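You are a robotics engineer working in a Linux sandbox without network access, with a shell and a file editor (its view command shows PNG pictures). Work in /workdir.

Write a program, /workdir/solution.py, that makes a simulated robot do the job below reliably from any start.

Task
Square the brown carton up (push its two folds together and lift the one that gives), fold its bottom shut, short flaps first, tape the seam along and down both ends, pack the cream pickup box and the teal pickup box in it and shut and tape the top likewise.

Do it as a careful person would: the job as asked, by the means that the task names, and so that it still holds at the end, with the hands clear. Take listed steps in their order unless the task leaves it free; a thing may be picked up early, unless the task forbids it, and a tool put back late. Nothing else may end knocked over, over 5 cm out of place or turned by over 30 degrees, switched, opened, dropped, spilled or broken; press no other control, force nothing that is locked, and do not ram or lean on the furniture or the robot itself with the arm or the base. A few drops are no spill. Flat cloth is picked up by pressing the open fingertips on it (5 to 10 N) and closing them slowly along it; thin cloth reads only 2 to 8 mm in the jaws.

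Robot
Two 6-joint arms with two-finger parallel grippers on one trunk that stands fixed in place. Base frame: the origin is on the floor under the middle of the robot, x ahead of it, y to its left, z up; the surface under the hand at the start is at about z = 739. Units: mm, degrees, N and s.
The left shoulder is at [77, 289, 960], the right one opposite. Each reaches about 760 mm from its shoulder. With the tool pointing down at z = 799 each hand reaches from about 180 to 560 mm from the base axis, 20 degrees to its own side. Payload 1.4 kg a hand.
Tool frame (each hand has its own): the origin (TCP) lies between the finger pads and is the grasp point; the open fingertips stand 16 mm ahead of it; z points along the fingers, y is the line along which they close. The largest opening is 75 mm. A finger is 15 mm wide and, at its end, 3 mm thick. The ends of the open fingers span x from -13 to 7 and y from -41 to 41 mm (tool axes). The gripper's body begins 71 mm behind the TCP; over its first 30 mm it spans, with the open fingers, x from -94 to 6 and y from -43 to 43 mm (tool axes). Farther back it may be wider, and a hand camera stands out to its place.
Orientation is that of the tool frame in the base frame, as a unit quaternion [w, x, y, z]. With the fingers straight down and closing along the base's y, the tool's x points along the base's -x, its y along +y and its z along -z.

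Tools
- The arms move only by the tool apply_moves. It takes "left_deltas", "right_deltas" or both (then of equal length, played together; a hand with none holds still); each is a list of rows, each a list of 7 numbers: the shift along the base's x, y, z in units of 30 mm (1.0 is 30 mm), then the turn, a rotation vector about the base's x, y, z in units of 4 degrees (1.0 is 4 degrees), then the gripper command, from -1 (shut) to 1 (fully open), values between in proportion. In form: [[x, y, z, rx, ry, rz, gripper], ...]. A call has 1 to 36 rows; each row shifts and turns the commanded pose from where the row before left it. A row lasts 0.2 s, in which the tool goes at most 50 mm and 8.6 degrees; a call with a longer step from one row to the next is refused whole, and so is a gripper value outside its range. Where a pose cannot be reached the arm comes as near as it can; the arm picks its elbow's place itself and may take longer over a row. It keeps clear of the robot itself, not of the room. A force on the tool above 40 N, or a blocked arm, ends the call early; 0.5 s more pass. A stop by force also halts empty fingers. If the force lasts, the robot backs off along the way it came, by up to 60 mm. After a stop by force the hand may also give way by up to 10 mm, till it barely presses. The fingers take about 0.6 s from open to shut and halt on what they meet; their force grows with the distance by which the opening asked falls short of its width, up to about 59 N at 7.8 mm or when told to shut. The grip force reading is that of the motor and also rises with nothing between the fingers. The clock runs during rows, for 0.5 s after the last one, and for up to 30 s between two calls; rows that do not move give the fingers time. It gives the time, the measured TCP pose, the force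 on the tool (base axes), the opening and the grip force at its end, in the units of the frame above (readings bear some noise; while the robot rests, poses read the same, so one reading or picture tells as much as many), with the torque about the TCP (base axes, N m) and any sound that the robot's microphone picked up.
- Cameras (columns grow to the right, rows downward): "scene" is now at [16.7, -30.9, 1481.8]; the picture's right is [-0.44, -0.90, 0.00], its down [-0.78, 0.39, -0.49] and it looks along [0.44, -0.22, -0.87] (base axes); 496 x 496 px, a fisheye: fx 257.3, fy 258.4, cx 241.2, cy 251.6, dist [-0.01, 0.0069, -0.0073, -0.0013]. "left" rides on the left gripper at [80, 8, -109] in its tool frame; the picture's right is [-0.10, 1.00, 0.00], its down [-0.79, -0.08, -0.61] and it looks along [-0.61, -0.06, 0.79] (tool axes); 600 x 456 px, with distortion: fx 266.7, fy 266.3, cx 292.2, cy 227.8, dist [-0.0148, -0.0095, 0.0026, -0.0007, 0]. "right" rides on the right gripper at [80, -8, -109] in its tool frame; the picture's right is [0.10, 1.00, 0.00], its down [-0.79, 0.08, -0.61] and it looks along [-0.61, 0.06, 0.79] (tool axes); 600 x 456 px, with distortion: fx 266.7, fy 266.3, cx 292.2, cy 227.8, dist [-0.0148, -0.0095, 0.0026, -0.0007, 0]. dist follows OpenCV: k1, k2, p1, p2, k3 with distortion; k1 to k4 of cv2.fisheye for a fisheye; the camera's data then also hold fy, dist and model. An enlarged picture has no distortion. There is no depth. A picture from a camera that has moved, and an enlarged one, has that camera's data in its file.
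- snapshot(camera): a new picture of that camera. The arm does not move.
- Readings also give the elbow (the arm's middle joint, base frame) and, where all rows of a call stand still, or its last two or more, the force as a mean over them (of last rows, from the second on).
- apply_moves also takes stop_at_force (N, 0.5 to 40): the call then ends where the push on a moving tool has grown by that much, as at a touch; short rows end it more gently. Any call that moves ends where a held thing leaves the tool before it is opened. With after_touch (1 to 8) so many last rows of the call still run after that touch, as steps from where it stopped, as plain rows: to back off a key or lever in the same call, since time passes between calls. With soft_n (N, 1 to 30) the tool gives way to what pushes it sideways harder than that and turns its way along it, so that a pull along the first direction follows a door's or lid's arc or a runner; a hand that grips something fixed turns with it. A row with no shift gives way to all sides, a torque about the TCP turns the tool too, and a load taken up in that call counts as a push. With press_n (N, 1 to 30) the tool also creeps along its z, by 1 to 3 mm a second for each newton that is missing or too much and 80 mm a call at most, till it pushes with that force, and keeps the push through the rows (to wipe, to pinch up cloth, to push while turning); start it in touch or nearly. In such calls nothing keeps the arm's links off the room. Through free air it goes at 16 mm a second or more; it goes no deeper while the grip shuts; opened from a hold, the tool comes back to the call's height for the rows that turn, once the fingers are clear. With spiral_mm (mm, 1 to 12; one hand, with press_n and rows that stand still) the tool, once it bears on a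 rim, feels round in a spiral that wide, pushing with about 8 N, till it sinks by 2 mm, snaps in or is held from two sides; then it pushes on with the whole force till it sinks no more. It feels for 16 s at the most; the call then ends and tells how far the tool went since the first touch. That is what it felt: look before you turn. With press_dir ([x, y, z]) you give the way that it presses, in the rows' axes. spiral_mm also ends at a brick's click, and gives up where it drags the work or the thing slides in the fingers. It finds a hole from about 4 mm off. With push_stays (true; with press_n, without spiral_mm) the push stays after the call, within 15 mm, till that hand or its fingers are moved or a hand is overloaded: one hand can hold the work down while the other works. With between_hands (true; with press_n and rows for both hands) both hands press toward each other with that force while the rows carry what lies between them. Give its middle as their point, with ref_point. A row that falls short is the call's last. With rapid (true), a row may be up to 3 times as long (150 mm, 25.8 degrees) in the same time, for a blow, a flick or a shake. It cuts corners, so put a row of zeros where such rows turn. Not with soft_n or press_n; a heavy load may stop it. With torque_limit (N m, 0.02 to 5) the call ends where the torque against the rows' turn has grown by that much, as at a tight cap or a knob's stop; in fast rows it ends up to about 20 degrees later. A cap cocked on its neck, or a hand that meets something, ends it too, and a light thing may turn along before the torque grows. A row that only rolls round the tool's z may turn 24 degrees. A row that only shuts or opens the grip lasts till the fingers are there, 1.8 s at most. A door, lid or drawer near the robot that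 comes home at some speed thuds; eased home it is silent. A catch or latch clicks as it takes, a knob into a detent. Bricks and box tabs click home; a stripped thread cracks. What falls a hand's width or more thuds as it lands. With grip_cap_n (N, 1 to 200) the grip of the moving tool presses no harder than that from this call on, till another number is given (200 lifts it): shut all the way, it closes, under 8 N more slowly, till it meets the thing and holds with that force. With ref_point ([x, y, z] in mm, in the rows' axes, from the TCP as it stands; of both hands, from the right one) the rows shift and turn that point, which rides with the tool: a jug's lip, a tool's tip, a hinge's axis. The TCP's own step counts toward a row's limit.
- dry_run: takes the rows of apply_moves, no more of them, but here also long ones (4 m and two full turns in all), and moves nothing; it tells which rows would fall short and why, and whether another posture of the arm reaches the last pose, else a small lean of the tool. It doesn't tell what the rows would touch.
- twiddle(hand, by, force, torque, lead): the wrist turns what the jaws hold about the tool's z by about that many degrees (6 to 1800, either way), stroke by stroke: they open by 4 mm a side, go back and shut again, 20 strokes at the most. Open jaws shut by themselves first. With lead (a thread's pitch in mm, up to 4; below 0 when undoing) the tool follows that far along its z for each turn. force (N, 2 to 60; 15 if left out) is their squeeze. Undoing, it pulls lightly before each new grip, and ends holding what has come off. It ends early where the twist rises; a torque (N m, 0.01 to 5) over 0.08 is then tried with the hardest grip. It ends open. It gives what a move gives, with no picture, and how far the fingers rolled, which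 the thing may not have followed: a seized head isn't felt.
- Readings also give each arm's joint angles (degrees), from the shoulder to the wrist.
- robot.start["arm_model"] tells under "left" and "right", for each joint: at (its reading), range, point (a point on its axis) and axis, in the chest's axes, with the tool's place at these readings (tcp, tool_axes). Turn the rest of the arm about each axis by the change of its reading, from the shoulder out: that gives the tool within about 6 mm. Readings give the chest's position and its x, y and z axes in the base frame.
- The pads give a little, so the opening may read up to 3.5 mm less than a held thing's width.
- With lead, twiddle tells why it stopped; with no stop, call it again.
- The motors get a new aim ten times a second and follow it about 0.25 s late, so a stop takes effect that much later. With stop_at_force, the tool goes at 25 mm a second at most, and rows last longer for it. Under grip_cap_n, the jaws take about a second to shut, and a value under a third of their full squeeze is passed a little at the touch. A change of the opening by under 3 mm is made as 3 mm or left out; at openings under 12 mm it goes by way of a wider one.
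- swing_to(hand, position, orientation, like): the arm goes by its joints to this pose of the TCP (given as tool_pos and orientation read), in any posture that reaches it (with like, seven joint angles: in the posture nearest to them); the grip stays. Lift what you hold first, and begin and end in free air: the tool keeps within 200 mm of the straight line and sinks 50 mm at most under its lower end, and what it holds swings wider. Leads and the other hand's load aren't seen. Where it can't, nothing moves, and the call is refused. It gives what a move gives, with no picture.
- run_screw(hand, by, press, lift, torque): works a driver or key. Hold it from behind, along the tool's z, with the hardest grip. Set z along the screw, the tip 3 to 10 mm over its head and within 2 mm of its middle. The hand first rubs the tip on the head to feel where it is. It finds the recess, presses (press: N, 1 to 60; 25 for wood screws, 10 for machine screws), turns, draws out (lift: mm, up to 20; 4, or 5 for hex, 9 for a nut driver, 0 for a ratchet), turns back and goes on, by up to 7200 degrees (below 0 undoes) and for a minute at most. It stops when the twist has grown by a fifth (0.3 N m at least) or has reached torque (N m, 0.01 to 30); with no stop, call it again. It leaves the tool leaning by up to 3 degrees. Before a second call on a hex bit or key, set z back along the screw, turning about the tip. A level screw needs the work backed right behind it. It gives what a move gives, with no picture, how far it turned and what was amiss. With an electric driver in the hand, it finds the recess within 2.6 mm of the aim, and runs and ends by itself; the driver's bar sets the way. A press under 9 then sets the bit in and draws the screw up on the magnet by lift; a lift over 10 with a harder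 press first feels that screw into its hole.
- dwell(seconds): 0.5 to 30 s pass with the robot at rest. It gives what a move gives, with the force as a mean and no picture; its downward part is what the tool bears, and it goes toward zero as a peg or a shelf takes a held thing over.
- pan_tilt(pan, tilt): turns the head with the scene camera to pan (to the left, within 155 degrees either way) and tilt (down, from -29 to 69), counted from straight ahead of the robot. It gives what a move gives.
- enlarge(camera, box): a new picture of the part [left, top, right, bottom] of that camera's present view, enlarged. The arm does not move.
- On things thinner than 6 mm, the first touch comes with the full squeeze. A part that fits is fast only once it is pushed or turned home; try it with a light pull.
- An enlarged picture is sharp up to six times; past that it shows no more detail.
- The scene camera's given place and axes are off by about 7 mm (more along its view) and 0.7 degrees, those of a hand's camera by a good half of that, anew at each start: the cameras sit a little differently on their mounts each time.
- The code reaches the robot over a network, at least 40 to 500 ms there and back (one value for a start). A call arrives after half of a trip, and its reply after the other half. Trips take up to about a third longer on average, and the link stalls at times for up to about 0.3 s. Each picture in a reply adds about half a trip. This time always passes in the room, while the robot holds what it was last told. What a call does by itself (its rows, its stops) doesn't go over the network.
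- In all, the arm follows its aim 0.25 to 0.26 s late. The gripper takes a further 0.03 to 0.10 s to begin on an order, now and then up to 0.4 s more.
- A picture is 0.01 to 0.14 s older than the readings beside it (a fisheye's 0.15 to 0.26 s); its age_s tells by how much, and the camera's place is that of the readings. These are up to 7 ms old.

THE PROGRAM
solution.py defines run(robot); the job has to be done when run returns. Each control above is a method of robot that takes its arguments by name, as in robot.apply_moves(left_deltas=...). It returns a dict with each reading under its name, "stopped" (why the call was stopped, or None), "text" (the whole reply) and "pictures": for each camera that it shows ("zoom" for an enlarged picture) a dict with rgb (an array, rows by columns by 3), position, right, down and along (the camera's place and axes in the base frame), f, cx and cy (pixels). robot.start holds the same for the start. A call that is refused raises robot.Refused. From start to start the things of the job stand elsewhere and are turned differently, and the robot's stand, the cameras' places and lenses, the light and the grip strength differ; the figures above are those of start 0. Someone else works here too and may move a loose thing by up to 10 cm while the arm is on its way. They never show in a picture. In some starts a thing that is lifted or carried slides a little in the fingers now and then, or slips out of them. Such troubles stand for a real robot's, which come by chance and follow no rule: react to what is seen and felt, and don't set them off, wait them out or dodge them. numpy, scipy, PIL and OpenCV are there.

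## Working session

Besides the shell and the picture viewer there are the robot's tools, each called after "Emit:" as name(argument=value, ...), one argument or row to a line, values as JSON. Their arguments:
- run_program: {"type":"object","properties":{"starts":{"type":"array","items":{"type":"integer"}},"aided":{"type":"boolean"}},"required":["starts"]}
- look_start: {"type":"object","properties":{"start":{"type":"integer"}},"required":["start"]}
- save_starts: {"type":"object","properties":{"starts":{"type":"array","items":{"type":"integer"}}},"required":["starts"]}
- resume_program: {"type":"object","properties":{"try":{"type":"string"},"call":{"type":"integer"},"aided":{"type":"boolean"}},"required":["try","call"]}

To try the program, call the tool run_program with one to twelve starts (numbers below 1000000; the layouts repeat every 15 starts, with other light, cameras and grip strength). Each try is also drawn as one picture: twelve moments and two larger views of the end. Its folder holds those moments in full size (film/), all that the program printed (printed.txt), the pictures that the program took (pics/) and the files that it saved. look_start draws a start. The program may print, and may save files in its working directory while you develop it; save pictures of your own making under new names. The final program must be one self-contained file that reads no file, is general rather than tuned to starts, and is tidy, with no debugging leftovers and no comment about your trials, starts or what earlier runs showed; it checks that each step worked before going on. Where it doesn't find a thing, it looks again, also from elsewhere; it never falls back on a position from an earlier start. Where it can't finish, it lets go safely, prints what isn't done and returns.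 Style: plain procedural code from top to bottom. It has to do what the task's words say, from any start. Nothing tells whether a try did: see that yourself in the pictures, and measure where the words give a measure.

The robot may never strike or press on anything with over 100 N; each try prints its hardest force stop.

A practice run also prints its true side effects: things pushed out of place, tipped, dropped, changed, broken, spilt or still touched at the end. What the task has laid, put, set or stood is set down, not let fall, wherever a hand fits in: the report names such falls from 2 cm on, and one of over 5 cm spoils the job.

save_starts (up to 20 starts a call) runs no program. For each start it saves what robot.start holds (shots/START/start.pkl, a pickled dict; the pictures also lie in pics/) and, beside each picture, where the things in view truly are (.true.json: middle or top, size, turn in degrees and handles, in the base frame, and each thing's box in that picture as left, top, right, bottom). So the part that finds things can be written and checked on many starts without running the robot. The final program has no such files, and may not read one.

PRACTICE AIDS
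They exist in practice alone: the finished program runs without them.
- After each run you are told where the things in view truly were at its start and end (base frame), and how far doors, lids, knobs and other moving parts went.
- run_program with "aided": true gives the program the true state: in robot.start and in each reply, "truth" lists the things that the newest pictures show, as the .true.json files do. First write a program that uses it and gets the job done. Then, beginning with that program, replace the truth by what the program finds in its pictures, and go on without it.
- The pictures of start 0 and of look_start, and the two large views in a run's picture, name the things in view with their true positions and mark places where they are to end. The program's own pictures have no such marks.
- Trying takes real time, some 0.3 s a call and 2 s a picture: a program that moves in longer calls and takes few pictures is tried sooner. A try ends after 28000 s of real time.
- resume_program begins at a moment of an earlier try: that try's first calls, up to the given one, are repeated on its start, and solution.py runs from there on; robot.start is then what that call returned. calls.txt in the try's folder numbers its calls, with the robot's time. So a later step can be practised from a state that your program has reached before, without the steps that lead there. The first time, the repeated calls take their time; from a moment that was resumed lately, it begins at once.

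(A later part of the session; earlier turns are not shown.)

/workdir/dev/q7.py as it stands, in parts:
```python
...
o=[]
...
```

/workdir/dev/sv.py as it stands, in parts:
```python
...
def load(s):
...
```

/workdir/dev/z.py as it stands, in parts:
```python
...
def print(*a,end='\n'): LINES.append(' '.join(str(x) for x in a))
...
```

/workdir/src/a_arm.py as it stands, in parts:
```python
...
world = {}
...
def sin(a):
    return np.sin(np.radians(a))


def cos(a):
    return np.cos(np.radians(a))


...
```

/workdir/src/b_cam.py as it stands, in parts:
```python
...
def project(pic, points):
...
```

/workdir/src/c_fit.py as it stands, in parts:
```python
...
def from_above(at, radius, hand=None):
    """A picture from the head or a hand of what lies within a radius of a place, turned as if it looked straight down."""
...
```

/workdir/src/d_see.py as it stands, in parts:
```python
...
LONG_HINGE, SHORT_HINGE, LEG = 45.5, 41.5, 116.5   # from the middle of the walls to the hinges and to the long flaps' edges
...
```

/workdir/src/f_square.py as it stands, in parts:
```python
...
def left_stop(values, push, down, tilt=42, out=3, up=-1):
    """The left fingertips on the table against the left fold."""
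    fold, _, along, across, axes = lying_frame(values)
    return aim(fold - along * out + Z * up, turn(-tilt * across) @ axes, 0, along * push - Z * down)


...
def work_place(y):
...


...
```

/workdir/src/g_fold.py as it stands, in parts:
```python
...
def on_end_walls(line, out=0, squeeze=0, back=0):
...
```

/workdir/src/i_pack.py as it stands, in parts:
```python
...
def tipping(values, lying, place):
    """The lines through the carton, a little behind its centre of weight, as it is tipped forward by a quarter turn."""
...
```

```bash
cd /workdir; cat src/f_square.py src/g_fold.py src/h_tape.py src/i_pack.py src/j_run.py
```

```text
# ---------------------------------------------------------------- squaring the carton and standing it up

def lying_frame(values):
    """The lower wall's left and right edges, the directions along and across it, and tool axes that close along it."""
    along, across = heading(values[3]), heading(values[3] + 90)
    return on_table(values[:3] - along * LENGTH / 2), on_table(values[:3] + along * LENGTH / 2), along, across, leaning(across, 0)


def left_stop(values, push, down, tilt=42, out=3, up=-1):
    """The left fingertips on the table against the left fold."""
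    fold, _, along, across, axes = lying_frame(values)
    return aim(fold - along * out + Z * up, turn(-tilt * across) @ axes, 0, along * push - Z * down)


def part_layers(values, squeeze):
    """Pushes the folds together and lifts the right one, which gives."""
    _, pivot, along, across, axes = lying_frame(values)

    def on_fold(angle, push, out=3, up=0):
        fold = pivot + turn(-angle * across) @ along * WIDTH
        return aim(fold + along * out + Z * (3 + up - min(20, angle / 3)), turn((5 + 0.4 * angle) * across) @ axes, 0, -along * push)

    fly(left=left_stop(values, 0, 0, out=18, up=70), right=on_fold(0, 0, 18, 70))
    if carton_moved(lying_carton):
        return
    touch_table((left_stop(values, 0, 0, out=15, up=2), on_fold(0, 0, 15, -3)))
    move(left_stop(values, 0, 1, out=15), on_fold(0, 0, 15), speed=30)
    move(left_stop(values, 4, 4), on_fold(0, 4), speed=30)
    move_both([(left_stop(values, f, 4 + f / 5), on_fold(0, f)) for f in np.linspace(6, squeeze, 6)])
    move(left_stop(values, squeeze, 8), on_fold(0, squeeze, up=30), speed=30)
    move_both([(left_stop(values, f + 1, 5), on_fold(angle, f)) for angle, f in ((18, 12), (30, 6), (45, 3), (62, 2))], speed=40)
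    wait(1)
    move([left_stop(values, 0, 0), left_stop(values, 0, 0, out=18, up=70)],
         [on_fold(40, 0), on_fold(30, 0, 25, 10), on_fold(30, 0, 30, 60)], speed=70)


def overbend(values, seconds):
    """Swings the upper wall over past square, with its edge between the right fingers, so that it springs back to square."""
    _, pivot, along, across, axes = lying_frame(values)

    def astride(angle, push=0, down=0, up=0, out=0):
        corner = pivot + Z * 6 + turn(-angle * across) @ along * WIDTH
        tilt = np.interp(angle, [115, 165], [30, 3])
        beyond = np.interp(angle, [60, 90, 115], [-52, -40, -30])
        return aim(corner + along * (out + beyond) + Z * up, turn(tilt * across) @ axes, 50, -along * push - Z * down, TIP + 25 * Y)

    start = min(values[4], 95)
    fly(left=left_stop(values, 0, 0, 56, 25, 50), right=astride(start, up=50, out=25))
    if carton_moved(lying_carton):
        return
    move(left_stop(values, 0, 0, 56, 18, 10), astride(start, up=5, out=15), speed=60)
    move(left=[left_stop(values, 0, 1, 56, 15), left_stop(values, 0, 4, 56, 6)], speed=15)
    for angle, push, down, up in ((35, 1, 0, 5), (50, 3, 0, 3), (65, 4, 1, 0), (80, 5, 3, 0), (95, 5, 5, 0), (105, 3, 7, 0),
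                                  (114, 1, 8, 0)):
        if angle > start:
            move(left_stop(values, push, 4, 56, 5), astride(angle, push, down, up), speed=60)
    move(left=left_stop(values, 0, 0, 56, 130, 130))
    move(right=[astride(angle, 0, down) for angle, down in ((122, 9), (130, 10), (135, 13))], speed=40)
    wait(seconds)
    move(right=[astride(angle, 0, down, up) for angle, down, up in ((135, 4, 0), (120, 1, 3), (105, 0, 10), (95, 0, 30), (85, 0, 70))], speed=45)


def square_up():
    for attempt in range(10):
        recognise([(lying_carton, np.r_[things["carton"][:4], angle]) for angle in (2, 15, 30, 45, 60, 75, 90, 105)])
        angle = things["carton"][4]
        if abs(angle - 91) < 6:
            return
        if angle < 45 and off_middle(things["carton"]) > (1 if angle < 12 else 2):
            slide_carton()
        if angle < 12:
            part_layers(things["carton"], 20 + attempt % 3 * 2)
        else:
            overbend(things["carton"], 4)
    raise Failed("the carton could not be squared up")


def raise_near_end(values, place):
    """Takes the lying carton by the upper flap at its near end and stands it on its far end."""
    _, _, along, across, _ = lying_frame(values)
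    edge, axes = values[:3] + across * LEG, frame(turn(30 * Z) @ across, along)
    way = place - edge - across * (WIDTH / 2 + BOARD)

    def on_flap(angle, opening, shift=0):
        rim = edge + turn(-angle * along) @ (Z * 145 - across * 2 * LEG)
        held = turn(-max(angle, 35) * along)
        return aim(rim + held @ (across * 22 + Z * opening / 2) + shift, held @ axes, opening, at=TCP)

    fly(right=on_flap(0, 75, along * 100 - across * 40 + Z * 50))
    if carton_moved(lying_carton):
        return
    move(right=[on_flap(0, 75, along * 20 - across * 45 - Z * 12), on_flap(0, 75, -Z * 12)])
    move(right=[on_flap(*step) for step in ((5, 75), (15, 65), (25, 45), (32, 25), (35, 0), (35, 0), (35, 0))], speed=80)
    move(right=[on_flap(35 + 55 * s, 0, way * s + Z * 14) for s in np.linspace(0, 1, 8)])
    move(right=on_flap(90, 0, way - Z * 3), speed=40)
    move(right=[shifted("right", opening=36)] * 3 + [shifted("right", -arms["right"]["goal"][1][:, 2] * 45)])


def work_place(y):
    return on_table([min(world["middle"], 375), y])


def stand_up():
    """Stands the lying carton on its far end."""
    place = work_place(0)
    for _ in range(4):
        lying = things["carton"]
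        raise_near_end(lying, place)
        if recognise([(lying_carton, lying), (standing_carton, np.r_[place + Z * LEG, wrap(lying[3] + 180), 90, open_flaps()])]):
            return
    raise Failed("the carton could not be stood up")


# ---------------------------------------------------------------- turning the standing carton and folding its flaps
# The left hand works on the flaps at the positive end and side of the carton's axes, the right hand on the others.

FOR_TAPING = 62, 31    # the y and the yaw at which both arms reach all along the seam


def carton_axes(values):
    return heading(values[3]), heading(values[3] + 90)


def see_flaps(expected, doubtful):
    """Measures the standing carton and the angles of its upper flaps, trying every angle for the doubtful ones."""
    values = np.r_[things["carton"][:5], expected, things["carton"][9:]]
    values, _, pic = seek("carton", standing_carton, values, [5, 5, 0, 3, 2] + [5] * 4 + [1] * 4)

    def support(option):
        evidence, count = ratings(standing_carton, option, np.zeros((1, len(option))), [pic], 3)
        return evidence[0] - 0.25 * count

    for i in doubtful:
        values = max((np.r_[values[:i], angle, values[i + 1:]] for angle in range(-30, 112, 2)), key=support)
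    things["carton"] = values
    return measure("carton", standing_carton, [2, 2, 0, 1, 1] + [2] * 8)[5:9]


def on_end_walls(line, out=0, squeeze=0, back=0):
    """The outsides of both hands' fingertips where a line meets the end walls, or drawn back and up.

    A line is x, y, z, yaw and how far the hands are turned about it.
    """
    along, across = carton_axes(line)
    grip = []
    for inward, toward in ((-along, -Y), (along, heading(75 + line[3] / 6))):
        axes = turn(line[4] * along) @ frame(leaning(toward, 52)[:, 2], across)
        grip.append(aim(line[:3] - inward * (LENGTH / 2 + BOARD + 2 + out) + (Z * (line[2] < on_table(line)[2] + 90) - axes[:, 2]) * back, axes, 0, inward * squeeze))
    return grip


def carry_by_end_walls(model, lines, squeeze):
    """Takes the carton between the fingertips on the first line and leaves it on the last. Returns whether it was there to take."""
    fly(**dict(zip(HANDS, on_end_walls(lines[0] * [1, 1, 1, 1, 0], 25, back=70))))
    if carton_moved(model):
        return False
    move_both([on_end_walls(lines[0], 15)])
    move_both([on_end_walls(lines[0], 0, force) for force in (2, 5, squeeze)], speed=40)
    move_both([on_end_walls(line, 0, squeeze) for line in lines], speed=50)
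    move_both([on_end_walls(lines[-1]), on_end_walls(lines[-1], 20), on_end_walls(lines[-1] * [1, 1, 1, 1, 0], 30, back=70)], speed=100)
    park(*HANDS)
    return True


def carry_by_flaps(lines):
    """Takes the carton by its upright short flaps; while it is open at both ends, a squeeze would fold it flat again."""
    def astride(line, opening, up=0):
        along, across = carton_axes(line)
        return [aim(line[:3] + along * side * (LENGTH + BOARD) / 2 + Z * (85 + up), leaning(-across, 30), opening, at=TCP) for side in (1, -1)]

    fly(**dict(zip(HANDS, astride(lines[0], 40, 65))))
    if carton_moved(standing_carton):
        return False
    move_both([astride(lines[0], 40)] + [astride(lines[0], 0)] * 4 + [astride(line, 0) for line in lines], speed=60)
    move_both([astride(lines[-1], 40)] * 4 + [astride(lines[-1], 40, 65)])
    park(*HANDS)
    return True


def turn_carton(y, yaw, slack=18):
    """Carries the standing carton to y in the middle of the table, and turns it."""
    for attempt in range(6):
        start, limp = things["carton"][:4], things["carton"][5:].max() < 60
        goal = np.r_[work_place(y)[:2], start[2], yaw + np.clip(yaw - start[3], -3, 3)]
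        if norm(goal[:2] - start[:2]) < slack + 2 * attempt and abs(yaw - start[3]) < 2 + slack / 8 + attempt:
            return
        lines = [np.r_[start + s * (goal - start), 0] + [0, 0, 15 if 0 < s < 1 else 10, 0, 0] for s in np.linspace(0, 1, 7)]
        if carry_by_flaps(lines) if limp else carry_by_end_walls(standing_carton, lines, 9):
            things["carton"] = np.r_[goal, things["carton"][4:]]
            measure("carton", standing_carton, [6, 6, 0, 4, 2] + [2] * 8)
    raise Failed("the carton could not be turned")


def on_short_flap(hand, values, inward_by, up, push=0, tilt=35):
    """The fingertips at a place counted from a short flap's hinge."""
    out, aside = SIDE[hand] * np.array(carton_axes(values))
    spot = values[:3] + out * (LENGTH / 2 - inward_by) + aside * 12 + Z * (SHORT_HINGE + up)
    return aim(spot, leaning(-out, tilt), 0, -unit(out * up + Z * inward_by) * push)


def fold_short_flaps():
    """Bends both short flaps far down, so that they spring back to about level. Packed boxes stop the left one early."""
    arc = [(8, 55, 4), (38, 50, 4), (55, 30, 4), (61, 0, 4), (53, -28, 4, 37), (41, -45, 4, 29), (25, -52, 4, 18), (9, -55, 4, 9)]
    packed = world["taped ends"] > 0
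    arcs, due = {"left": arc[:5] + arc[4:5] * 3 if packed else arc, "right": arc}, np.array([62 if packed else 96, 96])
    for attempt in range(4):
        turn_carton(0, 90, 40)
        values = things["carton"]
        fly(**{hand: on_short_flap(hand, values, -30, 110) for hand in HANDS})
        if carton_moved(standing_carton):
            continue
        move(**{hand: on_short_flap(hand, values, -30, 55) for hand in HANDS})
        move(**{hand: [on_short_flap(hand, values, *step) for step in arcs[hand]] for hand in HANDS}, speed=60)
        wait(0.5 + 2 * attempt)
        move(**{hand: [on_short_flap(hand, values, *step[:2], 0, *step[3:]) for step in arcs[hand][:1:-1] + [(30, 70), (-30, 120)]]
                for hand in HANDS}, speed=60)
        park(*HANDS)
        if (see_flaps([*due, *values[7:9]], (5, 6))[:2] > 1.3 * due - 39).all():
            return
    raise Failed("the short flaps would not stay folded")


def long_hinge(hand, values):
    """The middle of the hinge of a hand's long flap, and the way from there to the seam."""
    inward = -SIDE[hand] * heading(values[3] + 90)
    return values[:3] - inward * (WIDTH + BOARD) / 2 + Z * LONG_HINGE, inward


def on_long_flap(hand, values, angle, push=0, radius=55):
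    """The fingertips on the outside of a long flap that stands at an angle."""
    hinge, inward = long_hinge(hand, values)
    way, face = Z * cos(angle) + inward * sin(angle), inward * cos(angle) - Z * sin(angle)
    axes = leaning(turn((-10, -40)[HANDS.index(hand)] * Z) @ inward, np.interp(angle, [-30, 0, 20, 60], [55, 70, 70, 42]))
    slope = np.interp(angle, [6, 45, 85], [0, 40, 85])
    return aim(hinge + way * radius - face * 5, axes, 0, (inward * cos(slope) - Z * sin(slope)) * push)


def bend_long_flaps(hands, values, last):
    """Pushes long flaps over step by step, steering the slippery fingertips back to their place on them."""
    slips = dict.fromkeys(hands, 0)
    for step in range(0, last + 1, 6):
        goals, radii = {}, {}
        for hand in hands:
            rest = values[7 + HANDS.index(hand)]
            angle = max(step, rest + min(step, 22))
            radii[hand] = np.interp(angle, [20, 60], [55, 48])
            goals[hand] = on_long_flap(hand, values, angle, np.interp(angle - rest, [-2, 6, 40], [0, 3.5, 8.5]), radii[hand] - slips[hand])
        move(**goals, speed=60)
        for hand in hands:
            radius = norm(where(hand, TIP) - long_hinge(hand, values)[0])
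            slips[hand] = np.clip(slips[hand] + 0.9 * (radius - radii[hand]), -20, 20)
            if not 18 < radius < 72:
                return


def leave_long_flaps(hands, values):
    """Eases the fingertips off the long flaps and lifts them clear."""
    paths = {}
    for hand in hands:
        hinge, inward = long_hinge(hand, values)
        tip = where(hand, TIP) - hinge
        angle = np.degrees(np.arctan2(tip @ inward, tip[2]))
        paths[hand] = [on_long_flap(hand, values, angle - 15, 0, norm(tip)), on_long_flap(hand, values, 15, 0, 95),
                       on_long_flap(hand, values, -25, 0, 105)]
    move(**paths, speed=50)


def trap_short_flap(values):
    """Holds the left short flap down on the boxes, and creases the right long flap over its edge."""
    along, across = carton_axes(values)

    def on_boxes(up, push=0):
        return aim(on_table(values) + along * 42 + across * 21 + Z * (42 + up), leaning(along, 0), 0, -Z * push)

    fly(left=on_boxes(160), right=on_long_flap("right", values, -30, 0, 100))
    if carton_moved(standing_carton):
        return
    move(left=[on_boxes(*step) for step in ((90,), (60, 2), (20, 4), (0, 6), (0, 14))], speed=60)
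    move(right=[on_long_flap("right", values, -35, 0, 60), on_long_flap("right", values, -15)])
    bend_long_flaps(["right"], values, 72)
    wait(8)
    leave_long_flaps(["right"], values)
    move(left=[on_boxes(0), on_boxes(160)], speed=80)
    park(*HANDS)
    see_flaps([87, 93, values[7], 40], (5, 8))


def fold_long_flaps():
    """Creases both long flaps at once, so that they stay about half shut."""
    for _ in range(7):
        turn_carton(*FOR_TAPING)
        values = things["carton"]
        if values[7:9].min() > 35:
            return
        if values[5] < 80 and world["taped ends"]:
            trap_short_flap(values)
            continue
        fly(**{hand: on_long_flap(hand, values, -30, 0, 100) for hand in HANDS})
        if carton_moved(standing_carton):
            continue
        move(**{hand: [on_long_flap(hand, values, -35, 0, 60), on_long_flap(hand, values, -15)] for hand in HANDS})
        bend_long_flaps(HANDS, values, 84)
        wait(12)
        leave_long_flaps(HANDS, values)
        park(*HANDS)
        see_flaps([92, 92, 46, 46], (7, 8))
    raise Failed("the long flaps would not stay folded")


# ---------------------------------------------------------------- taping

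# Steps of the gun's roller: along the seam, above it, the handle's lean, the push along the seam, the push downward.
UP_THE_NEAR_END = [(-134, -54, 0), (-116, -54, 0, 2), (-116, -54, 0, 6.5), (-116, -25, 0, 6), (-116, -15, 0, 2.5), (-116, -5, 0, 1.5),
                   (-100, 16, 0), (-85, 16, 0), (-85, 13, 0, 0, 9), (-55, 12, 5, 0, 9)]
ALONG_THE_SEAM = [(0, 11, 20, 0, 9), (70, 10, 36, 0, 8), (72, 13, 37)]
DOWN_THE_FAR_END = [(72, 10, 37, 0, 8), (100, 10, 42, 0, 7), (112, 12, 45), (132, 10, 48), (128, -30, 50), (116, -32, 50, -2),
                    (116, -32, 50, -6.5), (116, -62, 50, -6.5), (116, -66, 46, -3)]
CUTTING_OFF = [(122, -68, 33, -3), (140, -66, 33), (155, 50, 30)]


def seam_middle(values):
    return values[:3] + Z * (LONG_HINGE + BOARD)


def on_seam(values, along_by, past, up, push=0):
    """The right fingers with their slanted backs across the seam and their tips past it."""
    along, across = carton_axes(values)
    spot = seam_middle(values) + along * along_by + across * past + Z * up
    return aim(spot, frame(leaning(heading(116 + min(0, past) / 8), 39)[:, 2], Z), 0, -Z * push, HEEL)


def hold_shut():
    """Presses both long flaps flat with the right hand, and leaves it there."""
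    values = things["carton"]
    fly(right=on_seam(values, 10, -30, 80))
    move(right=on_seam(values, 10, 42, 70))
    move(right=[on_seam(values, 10, *step) for step in ((42, 45, 2), (34, 30, 6), (26, 15, 9), (22, 2, 12), (22, 0, 17))], speed=30)


def in_hand(values):
    """The gun's place and axes in the tool frame, for its shift and its turn between the fingers."""
    p, axes = gun_grasp(np.array([0, 0, -GUN_HEIGHT, 0]))[:2]
    held = turn(values[3] * Y) @ axes.T
    return values[:3] - held @ p, held


def roller_in_hand():
    place, axes = in_hand(things["held gun"])
    return place + axes @ ROLLER


def held_gun(values):
    return placed(placed(GUN, *in_hand(values)), *where("left"))


def rolling(values, along_by, up, lean, forth=0, down=0, aside=0):
    """The gun's roller at a place counted from the seam's middle. At the near end the handle leans away from the right arm."""
    along, across = carton_axes(values)
    sway = np.interp(along_by, [-110, -85], [7, 0])
    axes = turn(lean * across - sway * along) @ np.column_stack([-Z, -along, across]) @ in_hand(things["held gun"])[1].T
    return aim(seam_middle(values) + along * along_by + Z * up + across * aside, axes, 0, along * forth - Z * down, roller_in_hand())


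def see_gun():
    """Measures how the gun sits in the fingers."""
    if gap("left") < 12:
        raise Slipped("the tape gun slipped out of the fingers")
    pics = [hand_corrected(look_from("left"), arms["left"]), look(held_gun(things["held gun"])[:, 0].mean(0), 150)]
    starts = [things["held gun"] + [slide, 0, 0, 0] for slide in (0, 15, 30)]
    things["held gun"], _ = max((refine(held_gun, start, [6, 2, 5, 4], pics) for start in starts), key=lambda fit: fit[1])
    place, axes = in_hand(things["held gun"])
    arms["left"]["load"] = GUN_WEIGHT, place + axes @ GUN_MASS_AT


def take_gun():
    take("gun", lying_gun, "left", gun_grasp, 52, (17, 26), 200)
    arms["left"]["load"], things["held gun"] = gun_load(gun_grasp), np.zeros(4)
    move(left=shifted("left", Z * 170), speed=80)
    fly(left=rolling(things["carton"], 20, 10, 15, aside=200))


def put_gun_down():
    goal = things["gun"] = world["gun's stand"]
    fly(left=raised(gun_grasp(goal), 170))
    see_gun()
    place, axes = in_hand(things["held gun"])
    let_go("left", aim(goal[:3] + Z * GUN_HEIGHT, turn(goal[3] * Z) @ axes.T, at=place), 52)


def lay_tape():
    """Rolls one strip up the near end, along the seam and down the far end, while the right hand steadies the carton."""
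    values = things["carton"]
    move(left=[rolling(values, -40, 45, 12, aside=130), rolling(values, -105, 35, 5, aside=45), rolling(values, -132, 20, 0, aside=20)])
    see_gun()
    move(left=[rolling(values, *step) for step in UP_THE_NEAR_END], speed=40)
    move(right=[on_seam(values, 10, 22, 15), on_seam(values, 0, -120, 30)], speed=80)
    move(left=[rolling(values, *step) for step in ALONG_THE_SEAM], speed=40)
    see_gun()
    move(right=[on_seam(values, -45, 22, 30), on_seam(values, -45, 22, 0), on_seam(values, -45, 22, 0, 17)], speed=80)
    move(left=[rolling(values, *step) for step in DOWN_THE_FAR_END], speed=40)
    move(left=[rolling(values, *step) for step in CUTTING_OFF], speed=40)
    move(right=[on_seam(values, -45, 22, 0), on_seam(values, -45, 22, 60)], speed=80)


def tape_seen(pic, spots):
    """Whether both halves of the strip are there at all these spots of its middle line: they are more orange than the card."""
    across, pic = carton_axes(things["carton"])[1], {**pic, "rgb": cv2.blur(np.float32(pic["rgb"]), (3, 3))}
    shades = colours(pic, np.array(spots)[:, None] + np.outer(np.r_[-54:-36:2, -17:-8, 9:18, 38:56:2], across)) @ [1, 0, -1]
    right_card, right, left, left_card = np.median(shades.reshape(-1, 4, 9), 2).T
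    print("tape", (np.minimum(right - right_card, left - left_card) * 10).round().astype(int))
    return min((right - right_card).min(), (left - left_card).min()) > 0.05


def seam_taped():
    """Looks at the seam and the near end from the head, and at the far end from the left hand."""
    park(*HANDS)
    see_flaps([93, 93, 90, 90], ())
    values = things["carton"]
    middle, along = seam_middle(values), heading(values[3])
    near, far = ([middle + side * along * (LENGTH / 2 + BOARD) - Z * down for down in (18, 36, 46)] for side in (-1, 1))
    if not tape_seen(look(middle, 150), near + [middle + along * by for by in range(-90, 91, 15)]):
        return False
    fly(left=aim(middle + along * 160, leaning(-Y, 54), 0))
    found = tape_seen(hand_corrected(look_from("left"), arms["left"]), far)
    park("left")
    return found


def shut_and_tape():
    """Folds the long flaps down over the short ones and tapes them."""
    for _ in range(4):
        fold_long_flaps()
        hold_shut()
        if see_flaps([93, 93, 88, 85], ())[2:].min() > 72:
            take_gun()
            lay_tape()
            park("right")
            put_gun_down()
        else:
            move(right=shifted("right", Z * 80))
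        if seam_taped():
            world["taped ends"] += 1
            return
    raise Failed("the seam could not be taped")


# ---------------------------------------------------------------- turning the carton over and packing it

def tipping(values, lying, place):
    """The lines through the carton, a little behind its centre of weight, as it is tipped forward by a quarter turn."""
    half, to_flaps, to_bottom = WIDTH / 2 + BOARD, LEG, LONG_HINGE + BOARD / 2
    behind, ahead, height = (22, to_bottom + 22, half) if lying else (12, half + 12, to_flaps - 8)
    yaw = values[3] + 180 * lying
    start, lines = on_table(values) + heading(yaw + 90) * behind, []
    for s in np.linspace(0, 1, 10):
        up = height * cos(90 * s) + ahead * sin(90 * s) + (7 if 0 < s < 1 else -2 * s)
        lines.append(np.r_[start + s * (place - start) + Z * up, yaw + s * (90 - yaw), 88 * s - 48])
    return lines


def turn_over():
    """Turns the carton onto its taped bottom by two quarter turns."""
    turn_carton(0, 90)
    place, quarters = work_place(0), 0
    stages = [(standing_carton, np.r_[place + Z * LEG, 90, 90, open_flaps()[::-1]]),
              (lying_carton, np.r_[place, -90, 90]),
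              (standing_carton, np.r_[place + Z * (LONG_HINGE + BOARD / 2), 90, 90, open_flaps()])]
    for _ in range(7):
        if carry_by_end_walls(stages[quarters][0], tipping(things["carton"], quarters, place), 12):
            quarters = recognise(stages)
        if quarters == 2:
            return
    raise Failed("the carton could not be turned over")


def packing(values, box, side, roll, aside, up=0):
    """The held box in or over one side of the carton, rolled so that the hand leans away from that side's wall.

    The boxes go toward the left hand's end, which leaves the other short flap room to be creased.
    """
    along, across = carton_axes(values)
    floor = on_table(values) + along * 22 + Z * 2 * BOARD
    height = (box[6] - 3) * cos(roll) + box[5] / 2 * sin(roll) + up
    return aim(floor + side * across * aside + Z * height, turn(side * roll * along) @ leaning(along, PACKING_TILT), at=TCP)


def box_packed(name, side):
    """Looks into the carton from the right hand."""
    values, box = things["carton"], things[name]
    along, across = carton_axes(values)
    pic = hand_corrected(look_from("right"), arms["right"])
    pic["arms"] += list(standing_carton(values))
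    expected = np.r_[on_table(values) + along * 22 + side * across * 34 + Z * 2 * BOARD, values[3], box[4:]]
    found, share = refine(pickup_box, expected, [8, 8, 1, 6, 0, 0, 0], [pic])
    print("packed", expected, found, share)
    return share > 0.25


def pack(name, side, roll, aside):
    """Sets a box down on the carton's bottom."""
    for _ in range(4):
        take(name, pickup_box, "right", lambda values: box_grasp(values, PACKING_TILT), 75, (44, 58), BOX_SQUEEZE)
        arms["right"]["load"] = BOX_WEIGHT, TCP
        values, box = measure("carton", standing_carton, [3, 3, 0, 1, 1] + [2] * 4 + [0] * 4), things[name]
        move(right=shifted("right", Z * 110), speed=120)
        fly(right=aim(on_table([values[0], -230]) + Z * 220, leaning(heading(45), PACKING_TILT), at=TCP))
        move(right=packing(values, box, side, 0, 8, 175), speed=120)
        if gap("right") < 25:
            continue
        way_in = [packing(values, box, side, roll * s, aside * t, up) for s, t, up in ((0, 0.3, 150), (0.6, 0.5, 85), (1, 0.9, 30), (1, 1, 0))]
        move(right=way_in, speed=50)
        arms["right"]["load"] = 0, TCP
        move(right=[shifted("right")] * 2 + [shifted("right", opening=box[5] + 7)] * 4)
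        move(right=way_in[::-1], speed=60, grip_cap_n=200)
        if box_packed(name, side):
            move(right=shifted("right", Z * 25))
            park("right")
            return
        raise Failed("the %s could not be packed" % name)


# ---------------------------------------------------------------- the job

def find_things():
    """Calibrates and surveys, and does both once more if something is missed."""
    try:
        survey(calibrate())
    except Failed:
        survey(calibrate())


def erect():
    make_room()
    slide_carton()
    square_up()
    stand_up()


def close_end():
    fold_short_flaps()
    shut_and_tape()


def pack_boxes():
    turn_over()
    turn_carton(0, 90)
    pack("cream box", -1, 18, 29)
    pack("teal box", 1, 14, 24)


def put_gun_back():
    if not lies_at(lying_gun, measure("gun", lying_gun, [5, 5, 0, 4]), world["gun's place"]):
        shift_gun(world["gun's place"])
    park(*HANDS)


def give_up():
    """Sets down what the hands hold and takes them clear."""
    for hand in HANDS:
        move(**{hand: [shifted(hand), shifted(hand, Z * 60)]}, speed=50)
    if arms["left"]["load"][0] and gap("left") > 12:
        put_gun_down()
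    park(*HANDS)


def run(robot):
    set_up(robot)
    steps = [("finding the things", find_things), ("squaring the carton", erect), ("shutting and taping its bottom", close_end),
             ("packing the boxes", pack_boxes), ("shutting and taping its top", close_end), ("putting the tape gun back", put_gun_back)]
    for i, (_, step) in enumerate(steps):
        try:
            step()
        except (Failed, robot.Refused) as trouble:
            print("Stopped, because %s. Not done: %s." % (trouble, "; ".join(what for what, _ in steps[i:])))
            give_up()
            return
    print("The carton is packed, and its bottom and top are shut and taped.")
```

```bash
cd /workdir/dev; cat q7.py; echo ------; cat z.py; echo ------; cat fall.py; echo -----; cat mk2.sh; echo ----; cat off2.py; echo ---; cat res2.py; echo ---; cat L.sh; echo ---; cat m3.py
```

```text
exec(open('/workdir/dev/off2.py').read())
o=[]
for r in sys.argv[1:]:
    P=pics_of(r); t,a,w,rep,th=[l for l in pickle.load(open('/workdir/runs/%s/log2.pkl'%r,'rb')) if 'table' in l[2]][0]; world.update(w); things.update(th)
    H=[p for p in P if p['by']=='from_above']; W=[p for p in P if p['by']=='survey']
    look=lambda at,rad:W[0] if W else H[2] if at[1]>200 else H[3]
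    world['wall']=left_edge(from_above([420,400,w['table'][2]],360),w['table'][2]); pic=from_above([400,130,740],620); im=pic['rgb'].copy(); out=[]
    def shift_thing(name,model,hand,grasp,goal,*a):
        out.extend([name[:4],things[name][[0,1,3]].astype(int),goal[[0,1,3]].astype(int),[round(leeway(hand,[raised(grasp(v),h) for h in (0,85)])) for v in (things[name],goal)]]); things[name]=goal; draw(pic,model(goal),im)
    park=lambda *a:0
    try: make_room()
    except Failed as e: out.append(e)
    print(r,world['wall'][0][1].round(),round(azimuth(world['wall'][1])-90),*out); o.append(im[120:440])
o+=[o[0]*0]*(-len(o)%3); cv2.imwrite('/workdir/m.png',np.vstack([np.hstack(o[i:i+3]) for i in range(0,len(o),3)])[:,:,::-1])
------
import pickle,copy,sys,traceback
_run=run
np.set_printoptions(precision=1,suppress=True,linewidth=200)
LOG=[]; TR={}; PICS=[]
def _log():
    LOG.append((world['reply']['time'],copy.deepcopy(arms),copy.deepcopy({k:({**v,'rgb':np.zeros((496,1,1),np.uint8)} if k=='wide' else v) for k,v in world.items() if k not in('robot','reply','cloud')}),{k:v for k,v in world['reply'].items() if k not in('pictures','truth')},copy.deepcopy(things)))
_send=send
def send(rows,**k):
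    ok=_send(rows,**k); _log(); return ok
class _Robot:
    def __init__(s,r): s.r=r
    def __getattr__(s,n): return getattr(s.r,n)
    def apply_moves(s,**k):
        r=s.r.apply_moves(**k)
        for l in r['text'].split('\n'):
            if 'short' in l or 'heard' in l or 'stopped' in l: print('  !! t%.0f'%r['time'],l[:170].replace('out of reach, approached as far as the arm can',''))
        return r
_move=move
def move(left=None,right=None,**k):
    for h,p in zip(HANDS,(left,right)):
        if p:
            a=arms[h]['goal']; w=(99,)
            for i,b in enumerate(p if isinstance(p,list) else [p]):
                for s in (.5,1):
                    q,m=inverse(h,a[0]+s*(b[0]-a[0]),turn(s*turn_of(b[1]@a[1].T))@a[1])
                    if m<w[0]: w=(round(float(m)),h,i,q.round())
                a=b
            if w[0]<2: print('!!! reach',w,[(f.name,f.lineno) for f in traceback.extract_stack()[-3:-1]])
    return _move(left,right,**k)
_picture=picture
def picture(r):
    t=r.get('truth')
    if t is not None:
        world['seen']={x['name'].replace('brown carton ',''):x for x in t}; TR.update(world['seen'])
    return _picture(r)
_look=look
def look(at,radius):
    p=_look(at,radius); PICS.append({**p,'truth':world.get('seen'),'time':world['reply']['time'],'hands':{h:(*where(h),gap(h)) for h in HANDS},'by':traceback.extract_stack()[-2].name}); return p
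def truth(tag,at,radius=200):
    look(at,radius); N=world.get('seen',{})
    s=' '.join('%s=%.0f'%(''.join(w[0] for w in k.split()),v['now']) for k,v in sorted(N.items()) if 'now' in v and abs(v['now'])>2.5 and k not in('back wall','right wall'))
    c=N.get('brown carton'); print('  T',tag,s,('C %s yaw %s tilt %s'%(np.array(c['centre'],int),c.get('yaw'),c.get('tilt')) if c else ''))
def show(*hs,at=TIP): print('t%.0f'%world['reply']['time'],*[x for h in hs or HANDS for x in (h[0],where(h,at).round(),pushing(h,at).round())],end='')
_measure=measure
def measure(*a):
    v=_measure(*a); _log(); return v
def resume(robot):
    set_up(robot); arms.update({h:{'stand':np.zeros(3),**a} for h,a in RES[1].items()}); world.update(RES[2]); things.update(RES[4] if len(RES)>4 else {})
    if 'wide' not in world: world['wide']=head_corrected(picture(robot.snapshot(camera='scene')),world['head error'])
def run(robot):
    try: main(robot)
    finally: pickle.dump(LOG,open('log2.pkl','wb')); pickle.dump(PICS,open('pics.pkl','wb'))
_sight=sight
def sight(model,*a):
    v,s,p=_sight(model,*a); FITS.append((len(PICS)-1,model.__name__,v)); N=world.get('seen') or {}
    tr=' '.join('%s=%.0f'%(''.join(w[0] for w in k.split()),x['now']) for k,x in sorted(N.items()) if 'now' in x and abs(x['now'])>2.5 and k not in('back wall','right wall')) if 'carton' in model.__name__ else ''
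    PICS[-1]['fit']=(model.__name__,v.copy(),model(v)); LINES.append('t%.0f #%d %s %s %.2f %s'%(world['reply']['time'],len(PICS)-1,model.__name__[:9],' '.join('%.0f'%x for x in v),s,tr)); return v,s,p
FITS=[]; LINES=[]
_look_from=look_from
def look_from(hand):
    p=_look_from(hand)
    if 'table' in world: PICS.append({**hand_corrected(p,arms[hand]),'time':world['reply']['time'],'by':hand})
    return p
import builtins
def print(*a,end='\n'): LINES.append(' '.join(str(x) for x in a))
def run(robot):
    try: main(_Robot(robot)); builtins.print([l for l in LINES if l.startswith(('Stopped','The carton'))])
    except Exception as e: LINES.append(traceback.format_exc()[-700:] if not isinstance(e,Failed) else 'FAILED %s'%e); builtins.print(LINES[-1][-200:])
    finally:
        for p in PICS: p.pop('edges',0)
        pickle.dump(LOG,open('log2.pkl','wb')); pickle.dump(PICS,open('pics.pkl','wb')); open('lines.txt','w').write('\n'.join(LINES)+'\n')
_survey=survey
def survey(V):
    pickle.dump((V,arms,{k:world[k] for k in('wide','head error','chest')},TR,None),open('cal.pkl','wb')); _survey(V); look(np.array([400,100,740.]),720); print(*[v[:4].astype(int) for k,v in things.items()],world['table']*[1000,1000,1],world['middle'].round(),world['wall'])
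def _trace(n):
    f=globals()[n]
    def g(*a,**k):
        print('> t%.0f %s %s'%(world['reply']['time'],n,a[0] if a and isinstance(a[0],str) else '')); r=f(*a,**k)
        if n=='see_gun': print('gun',things['held gun'])
        _log(); return r
    globals()[n]=g
for _n in 'make_room shift_thing slide_carton part_layers overbend raise_near_end fold_short_flaps trap_short_flap bend_long_flaps hold_shut take_gun see_gun put_gun_down seam_taped turn_over carry_by_end_walls pack put_gun_back give_up'.split(): _trace(_n)
------
def main(robot): _run(robot); truth('',things['carton'][:3],150)
-----
#!/bin/bash
cd /workdir/dev; cat ../src/[a-y]_*.py z.py _res.py "$@" > ../solution.py; python3 -m py_compile ../solution.py
----
import pickle,sys,glob,json,time
for f in sorted(glob.glob('/workdir/src/[a-y]_*.py')): exec(open(f).read())
np.set_printoptions(precision=1,suppress=True,linewidth=200)
class _R: start=pickle.load(open('/workdir/shots/7/start.pkl','rb'))
set_up(_R)
exec(open('/workdir/dev/vz.py').read())
---
exec(open('/workdir/dev/off2.py').read())
import os
d=glob.glob('/workdir/runs/%s*'%sys.argv[1])[0]; n=int(sys.argv[2])
t=[float(l.split()[1]) for l in open(d+'/calls.txt') if l.split() and l.split()[0]==str(n)][0]
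if os.path.exists(d+'/log2.pkl'): L=[l for l in pickle.load(open(d+'/log2.pkl','rb')) if l[0]<=t+.11][-1]; L[2].pop('seen',0)
else:
    l=[l for l in pickle.load(open(d+'/log.pkl','rb')) if l[1]['time']<=t+.11][-1]; e=pickle.load(open('/workdir/dev/F.pkl','rb'))['7'][0]; world['reply']=l[1]
    for i,h in enumerate(HANDS):
        arms[h].update(offset=e[12*i:][:6],mount=e[12*i:][6:12],goal=(0,0,float((l[0][h][2]+1)*37.5))); take_stock(h); arms[h]['command']=tuple(l[0][h][:2])
    L=(l[1]['time'],arms,{'head error':e[24:]})
print(d,t,L[0]); open('/workdir/dev/_res.py','w').write('RES=pickle.loads(%r)\n'%pickle.dumps(L))
---
#!/bin/bash
# L.sh run [from-regex] [width]
sed -n "/${2:-.}/,\$p" /workdir/runs/$1/lines.txt | sed 's/standing_/S/;s/lying_car/L/;s/(the readings are.*//;s/(1 is at the shoulder)//;s/array//g;s/  */ /g' | cut -c1-${3:-150}
---
exec(open('/workdir/dev/off2.py').read())
P=pics_of(sys.argv[1]); cols,w=int(sys.argv[2]),int(sys.argv[3]); o=[]
for i in map(int,sys.argv[4:]):
    p=P[i]; im=p['rgb'].copy(); f=p.get('fit') or (P[i+1].get('fit') if p['by'] in HANDS and i+1<len(P) else None)
    if f: draw(p,f[2],im)
    cv2.putText(im,'%d t%.0f %s'%(i%len(P),p['time'],p['by']),(3,18),0,.7,(255,255,0),2); o.append(im)
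tile(o,cols,w)
```

```bash
cd /workdir/dev; cat vz.py; ls ../runs | tail -20; ls ../shots; python3 - <<'E'
import re
s=open('q7.py').read()
s=s.replace("    print(r,world['wall']","    a,n=world['wall']; e=project(pic,np.array([a+np.cross(n,Z)*k for k in(-300,300)])).astype(int); cv2.line(im,tuple(e[0].tolist()),tuple(e[1].tolist()),(255,0,0),1)\n    print(r,world['wall']")
s=s.replace("o+=[o[0]*0]*(-len(o)%3); cv2.imwrite('/workdir/m.png',np.vstack([np.hstack(o[i:i+3]) for i in range(0,len(o),3)])[:,:,::-1])","o+=[o[0]*0]*(-len(o)%2); cv2.imwrite('/workdir/m.png',np.vstack([np.hstack(o[i:i+2]) for i in range(0,len(o),2)])[:,:,::-1])")
open('q7.py','w').write(s)
E
time python3 q7.py 071_start{0,1,2,3}
```

```text
def draw(pic,blocks,im=None,k=1,col=(0,255,255)):
    if im is None: im=cv2.resize(pic['rgb'],None,fx=k,fy=k,interpolation=cv2.INTER_CUBIC)
    o,t=edge_pieces(blocks); p,w=(t@blocks[o]).transpose(1,0,2); s=~hidden(p,pic['place'],blocks)
    for a,b in zip(project(pic,(p-w*4)[s]),project(pic,(p+w*4)[s])):
        if abs(np.r_[a,b]).max()<3000: cv2.line(im,tuple((((a+.5)*k-.5)*16).astype(int).tolist()),tuple((((b+.5)*k-.5)*16).astype(int).tolist()),col,1,cv2.LINE_AA,4)
    return im
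def tile(o,cols,w=None):
    if w: o=[cv2.resize(i,(w,w),interpolation=cv2.INTER_AREA) for i in o]
    o=o+[o[0]*0]*(-len(o)%cols); cv2.imwrite('/workdir/m.png',np.vstack([np.hstack(o[i:i+cols]) for i in range(0,len(o),cols)])[:,:,::-1])
def pics_of(r): return pickle.load(open(sorted(glob.glob('/workdir/runs/%s*'%r))[-1]+'/pics.pkl','rb'))
059_start12
060_start12
061_start12
062_start12
063_start12
064_start12
065_start12
066_start12
067_start12
068_start12
069_start12
070_start0
070_start1
070_start2
070_start3
071_start0
071_start1
071_start2
071_start3
072_start2
0
1
10
11
12
13
14
2
3
4
5
6
7
8
9
071_start0 566.0 -1 there is no room to put the gun aside
071_start1 546.0 -5 gun [338 395 -38] [520 395 -58] [37, 19]
071_start2 494.0 3 gun [355 499   7] [567 348  77] [-41, 31] crea [ 411 -251   -9] [ 411 -293   -9] [31, 32] teal [ 464 -114    0] [ 549 -254    0] [42, 35]
071_start3 581.0 6 gun [253 444 -16] [253 335  73] [0, 18] crea [ 492 -202  -42] [ 558 -269  -42] [37, 28]
real	0m25.454s
user	0m25.425s
sys	0m0.187s
```

View /workdir/m.png

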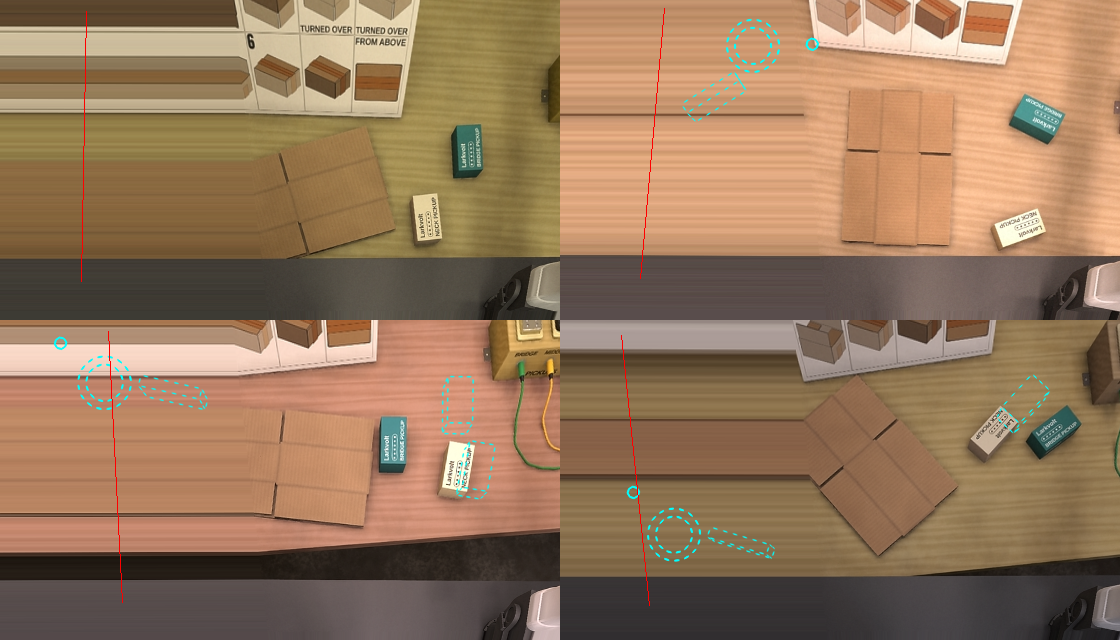

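```bash
cd /workdir; ls runs | sed 's/_start/ /' | awk '{a[$1]=a[$1]" "$2} END{for(k in a) if (split(a[k],b," ")>1) print k,a[k]}' | sort; ls runs/*/cal.pkl; ls shots/3 shots/3/pics; for i in $(seq 0 14); do python3 -c "
import pickle,json
s=pickle.load(open('shots/$i/start.pkl','rb'))
import glob
g=[t for f in glob.glob('shots/$i/pics/*.true.json') for t in (lambda d: d if isinstance(d,list) else d.get('things',d))(json.load(open(f))) if 'gun' in t['name']]
print($i,s['head pan, tilt'],[(t['name'],t.get('centre',t.get('top')),t.get('yaw')) for t in g[:1]])
"; done
```

```text
036  13 2 7
050  0 1 2 7
052  11 12 7
070  0 1 2 3
071  0 1 2 3
runs/036_start13/cal.pkl
runs/036_start2/cal.pkl
runs/036_start7/cal.pkl
runs/050_start0/cal.pkl
runs/050_start1/cal.pkl
runs/050_start2/cal.pkl
runs/050_start7/cal.pkl
runs/052_start11/cal.pkl
runs/052_start12/cal.pkl
runs/052_start7/cal.pkl
runs/070_start0/cal.pkl
runs/070_start1/cal.pkl
runs/070_start2/cal.pkl
runs/070_start3/cal.pkl
runs/071_start0/cal.pkl
runs/071_start1/cal.pkl
runs/071_start2/cal.pkl
runs/071_start3/cal.pkl
shots/3:
pics
start.pkl

shots/3/pics:
000_left.json
000_left.png
000_left.true.json
000_right.json
000_right.png
000_right.true.json
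000_scene.json
000_scene.png
000_scene.true.json
0 [-26.2, 60.6] []
1 [-41.2, 45.3] [('red tape gun', [420.0, 349.0, 773.0], -39.0)]
2 [4.3, 68.8] [('red tape gun', [449.0, 524.0, 771.0], 9.0)]
3 [-1.6, 56.8] [('red tape gun', [347.0, 443.0, 766.0], -17.0)]
4 [11.9, 41.4] [('red tape gun', [543.0, 400.0, 773.0], -8.0)]
5 [-3.3, 68.8] [('red tape gun', [544.0, 435.0, 770.0], -6.0)]
6 [-11.7, 68.8] []
7 [-27.1, 53.7] [('red tape gun', [413.0, 458.0, 767.0], -29.0)]
8 [13.9, 68.8] [('red tape gun', [522.0, 296.0, 768.0], -10.0)]
9 [-22.2, 44.4] [('red tape gun', [449.0, 382.0, 765.0], -9.0)]
10 [17.8, 68.8] [('red tape gun', [497.0, 569.0, 763.0], -2.0)]
11 [24.6, 62.5] [('red tape gun', [427.0, 550.0, 772.0], -8.0)]
12 [-37.2, 42.9] [('red tape gun', [519.0, 301.0, 764.0], -1.0)]
13 [-0.7, 63.1] [('red tape gun', [407.0, 404.0, 762.0], -18.0)]
14 [-11.1, 65.4] [('red tape gun', [469.0, 512.0, 759.0], -22.0)]
```

```bash
cd /workdir/dev; python3 - <<'E'
s=open('q7.py').read()
s=s.replace("pic=from_above([400,130,740],620); im=pic['rgb'].copy()","pic=from_above([400,201,740],620); im=pic['rgb'].copy()")
open('q7.py','w').write(s)
E
python3 q7.py 071_start{0,1,2,3} >/dev/null
```

```text
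(no output)
```

View /workdir/m.png

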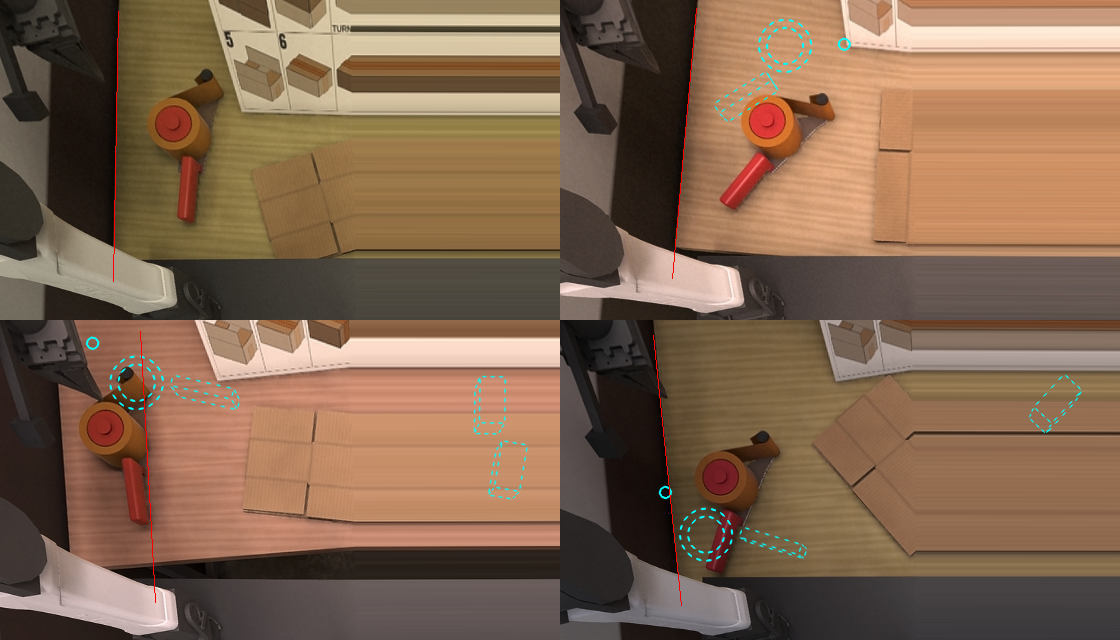

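```bash
cd /workdir/dev; cat > q10.py <<'E'
exec(open('/workdir/dev/off2.py').read())
world.update(table=np.array([0,0,739.]),middle=375)
def pts(w):
    p,A=w[:2]; P=[]
    for s in np.linspace(0,1,8):
        P+=[[x,y,16-81*s] for x in (-13-72*s,7-7*s) for y in (-3-25*s,3+25*s)]
    P+=[[x,y,z] for x in np.linspace(-94,6,5) for y in(-43,0,43) for z in(-71,-101)]
    P+=[[-44+30*cos(a),30*sin(a),z] for a in range(0,360,30) for z in range(-200,-100,10)]
    P+=[[80+a,8+b,-109+c] for a in(-15,15) for b in(-15,15) for c in(-15,15)]
    return p+np.array(P)@A.T
def rep(n,W):
    P=np.vstack([pts(w) for w in W]); 
    for h in (50,68):
        Q=P[P[:,2]<739+h]; print(n,h,(Q.min(0)-[375,0,739]).round() if len(Q) else '',(Q.max(0)-[375,0,739]).round() if len(Q) else '')
v=np.array([375,48,739,-90,2.])
rep('part',[left_stop(v,0,0,out=o,up=u) for o,u in((18,70),(15,2),(3,-1))])
rep('over',[left_stop(v,0,0,56,o,u) for o,u in((25,50),(18,10),(15,-1),(40,35),(130,130))])
place=work_place(0)
s=np.r_[place+Z*LEG,90,90,np.zeros(8)]
rep('tip1',[on_end_walls(l,o)[0] for l in tipping(s,0,place) for o in (0,20)])
rep('tip2',[on_end_walls(l,o)[0] for l in tipping(np.r_[place,-90,90],1,place) for o in (0,20)])
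for yaw,y in ((90,0),(60,30),(28,62)):
    rep('turn%d'%yaw,[on_end_walls(np.r_[375,y,739+57,yaw,0],o)[0] for o in (0,20)])
E
python3 q10.py
```

```text
part 50 [-10. 149.  -3.] [ 91. 253.  48.]
part 68 [-98. 149.  -3.] [ 91. 273.  68.]
over 50 [-98. 161.  -3.] [ 91. 287.  49.]
over 68 [-98. 161.  -3.] [ 91. 317.  68.]
tip1 50 [ 82. 201.  40.] [ 82. 221.  40.]
tip1 68 [ 38. 141.  40.] [104. 244.  66.]
tip2 50 [-142.  141.   24.] [104. 250.  50.]
tip2 68 [-156.  104.   24.] [116. 250.  68.]
turn90 50  
turn90 68 [-10. 104.  55.] [ 41. 161.  68.]
turn60 50  
turn60 68 [ 42. 118.  52.] [ 84. 175.  67.]
turn28 50 [ 89. 117.  49.] [107. 127.  49.]
turn28 68 [ 47. 106.  49.] [120. 263.  67.]
```

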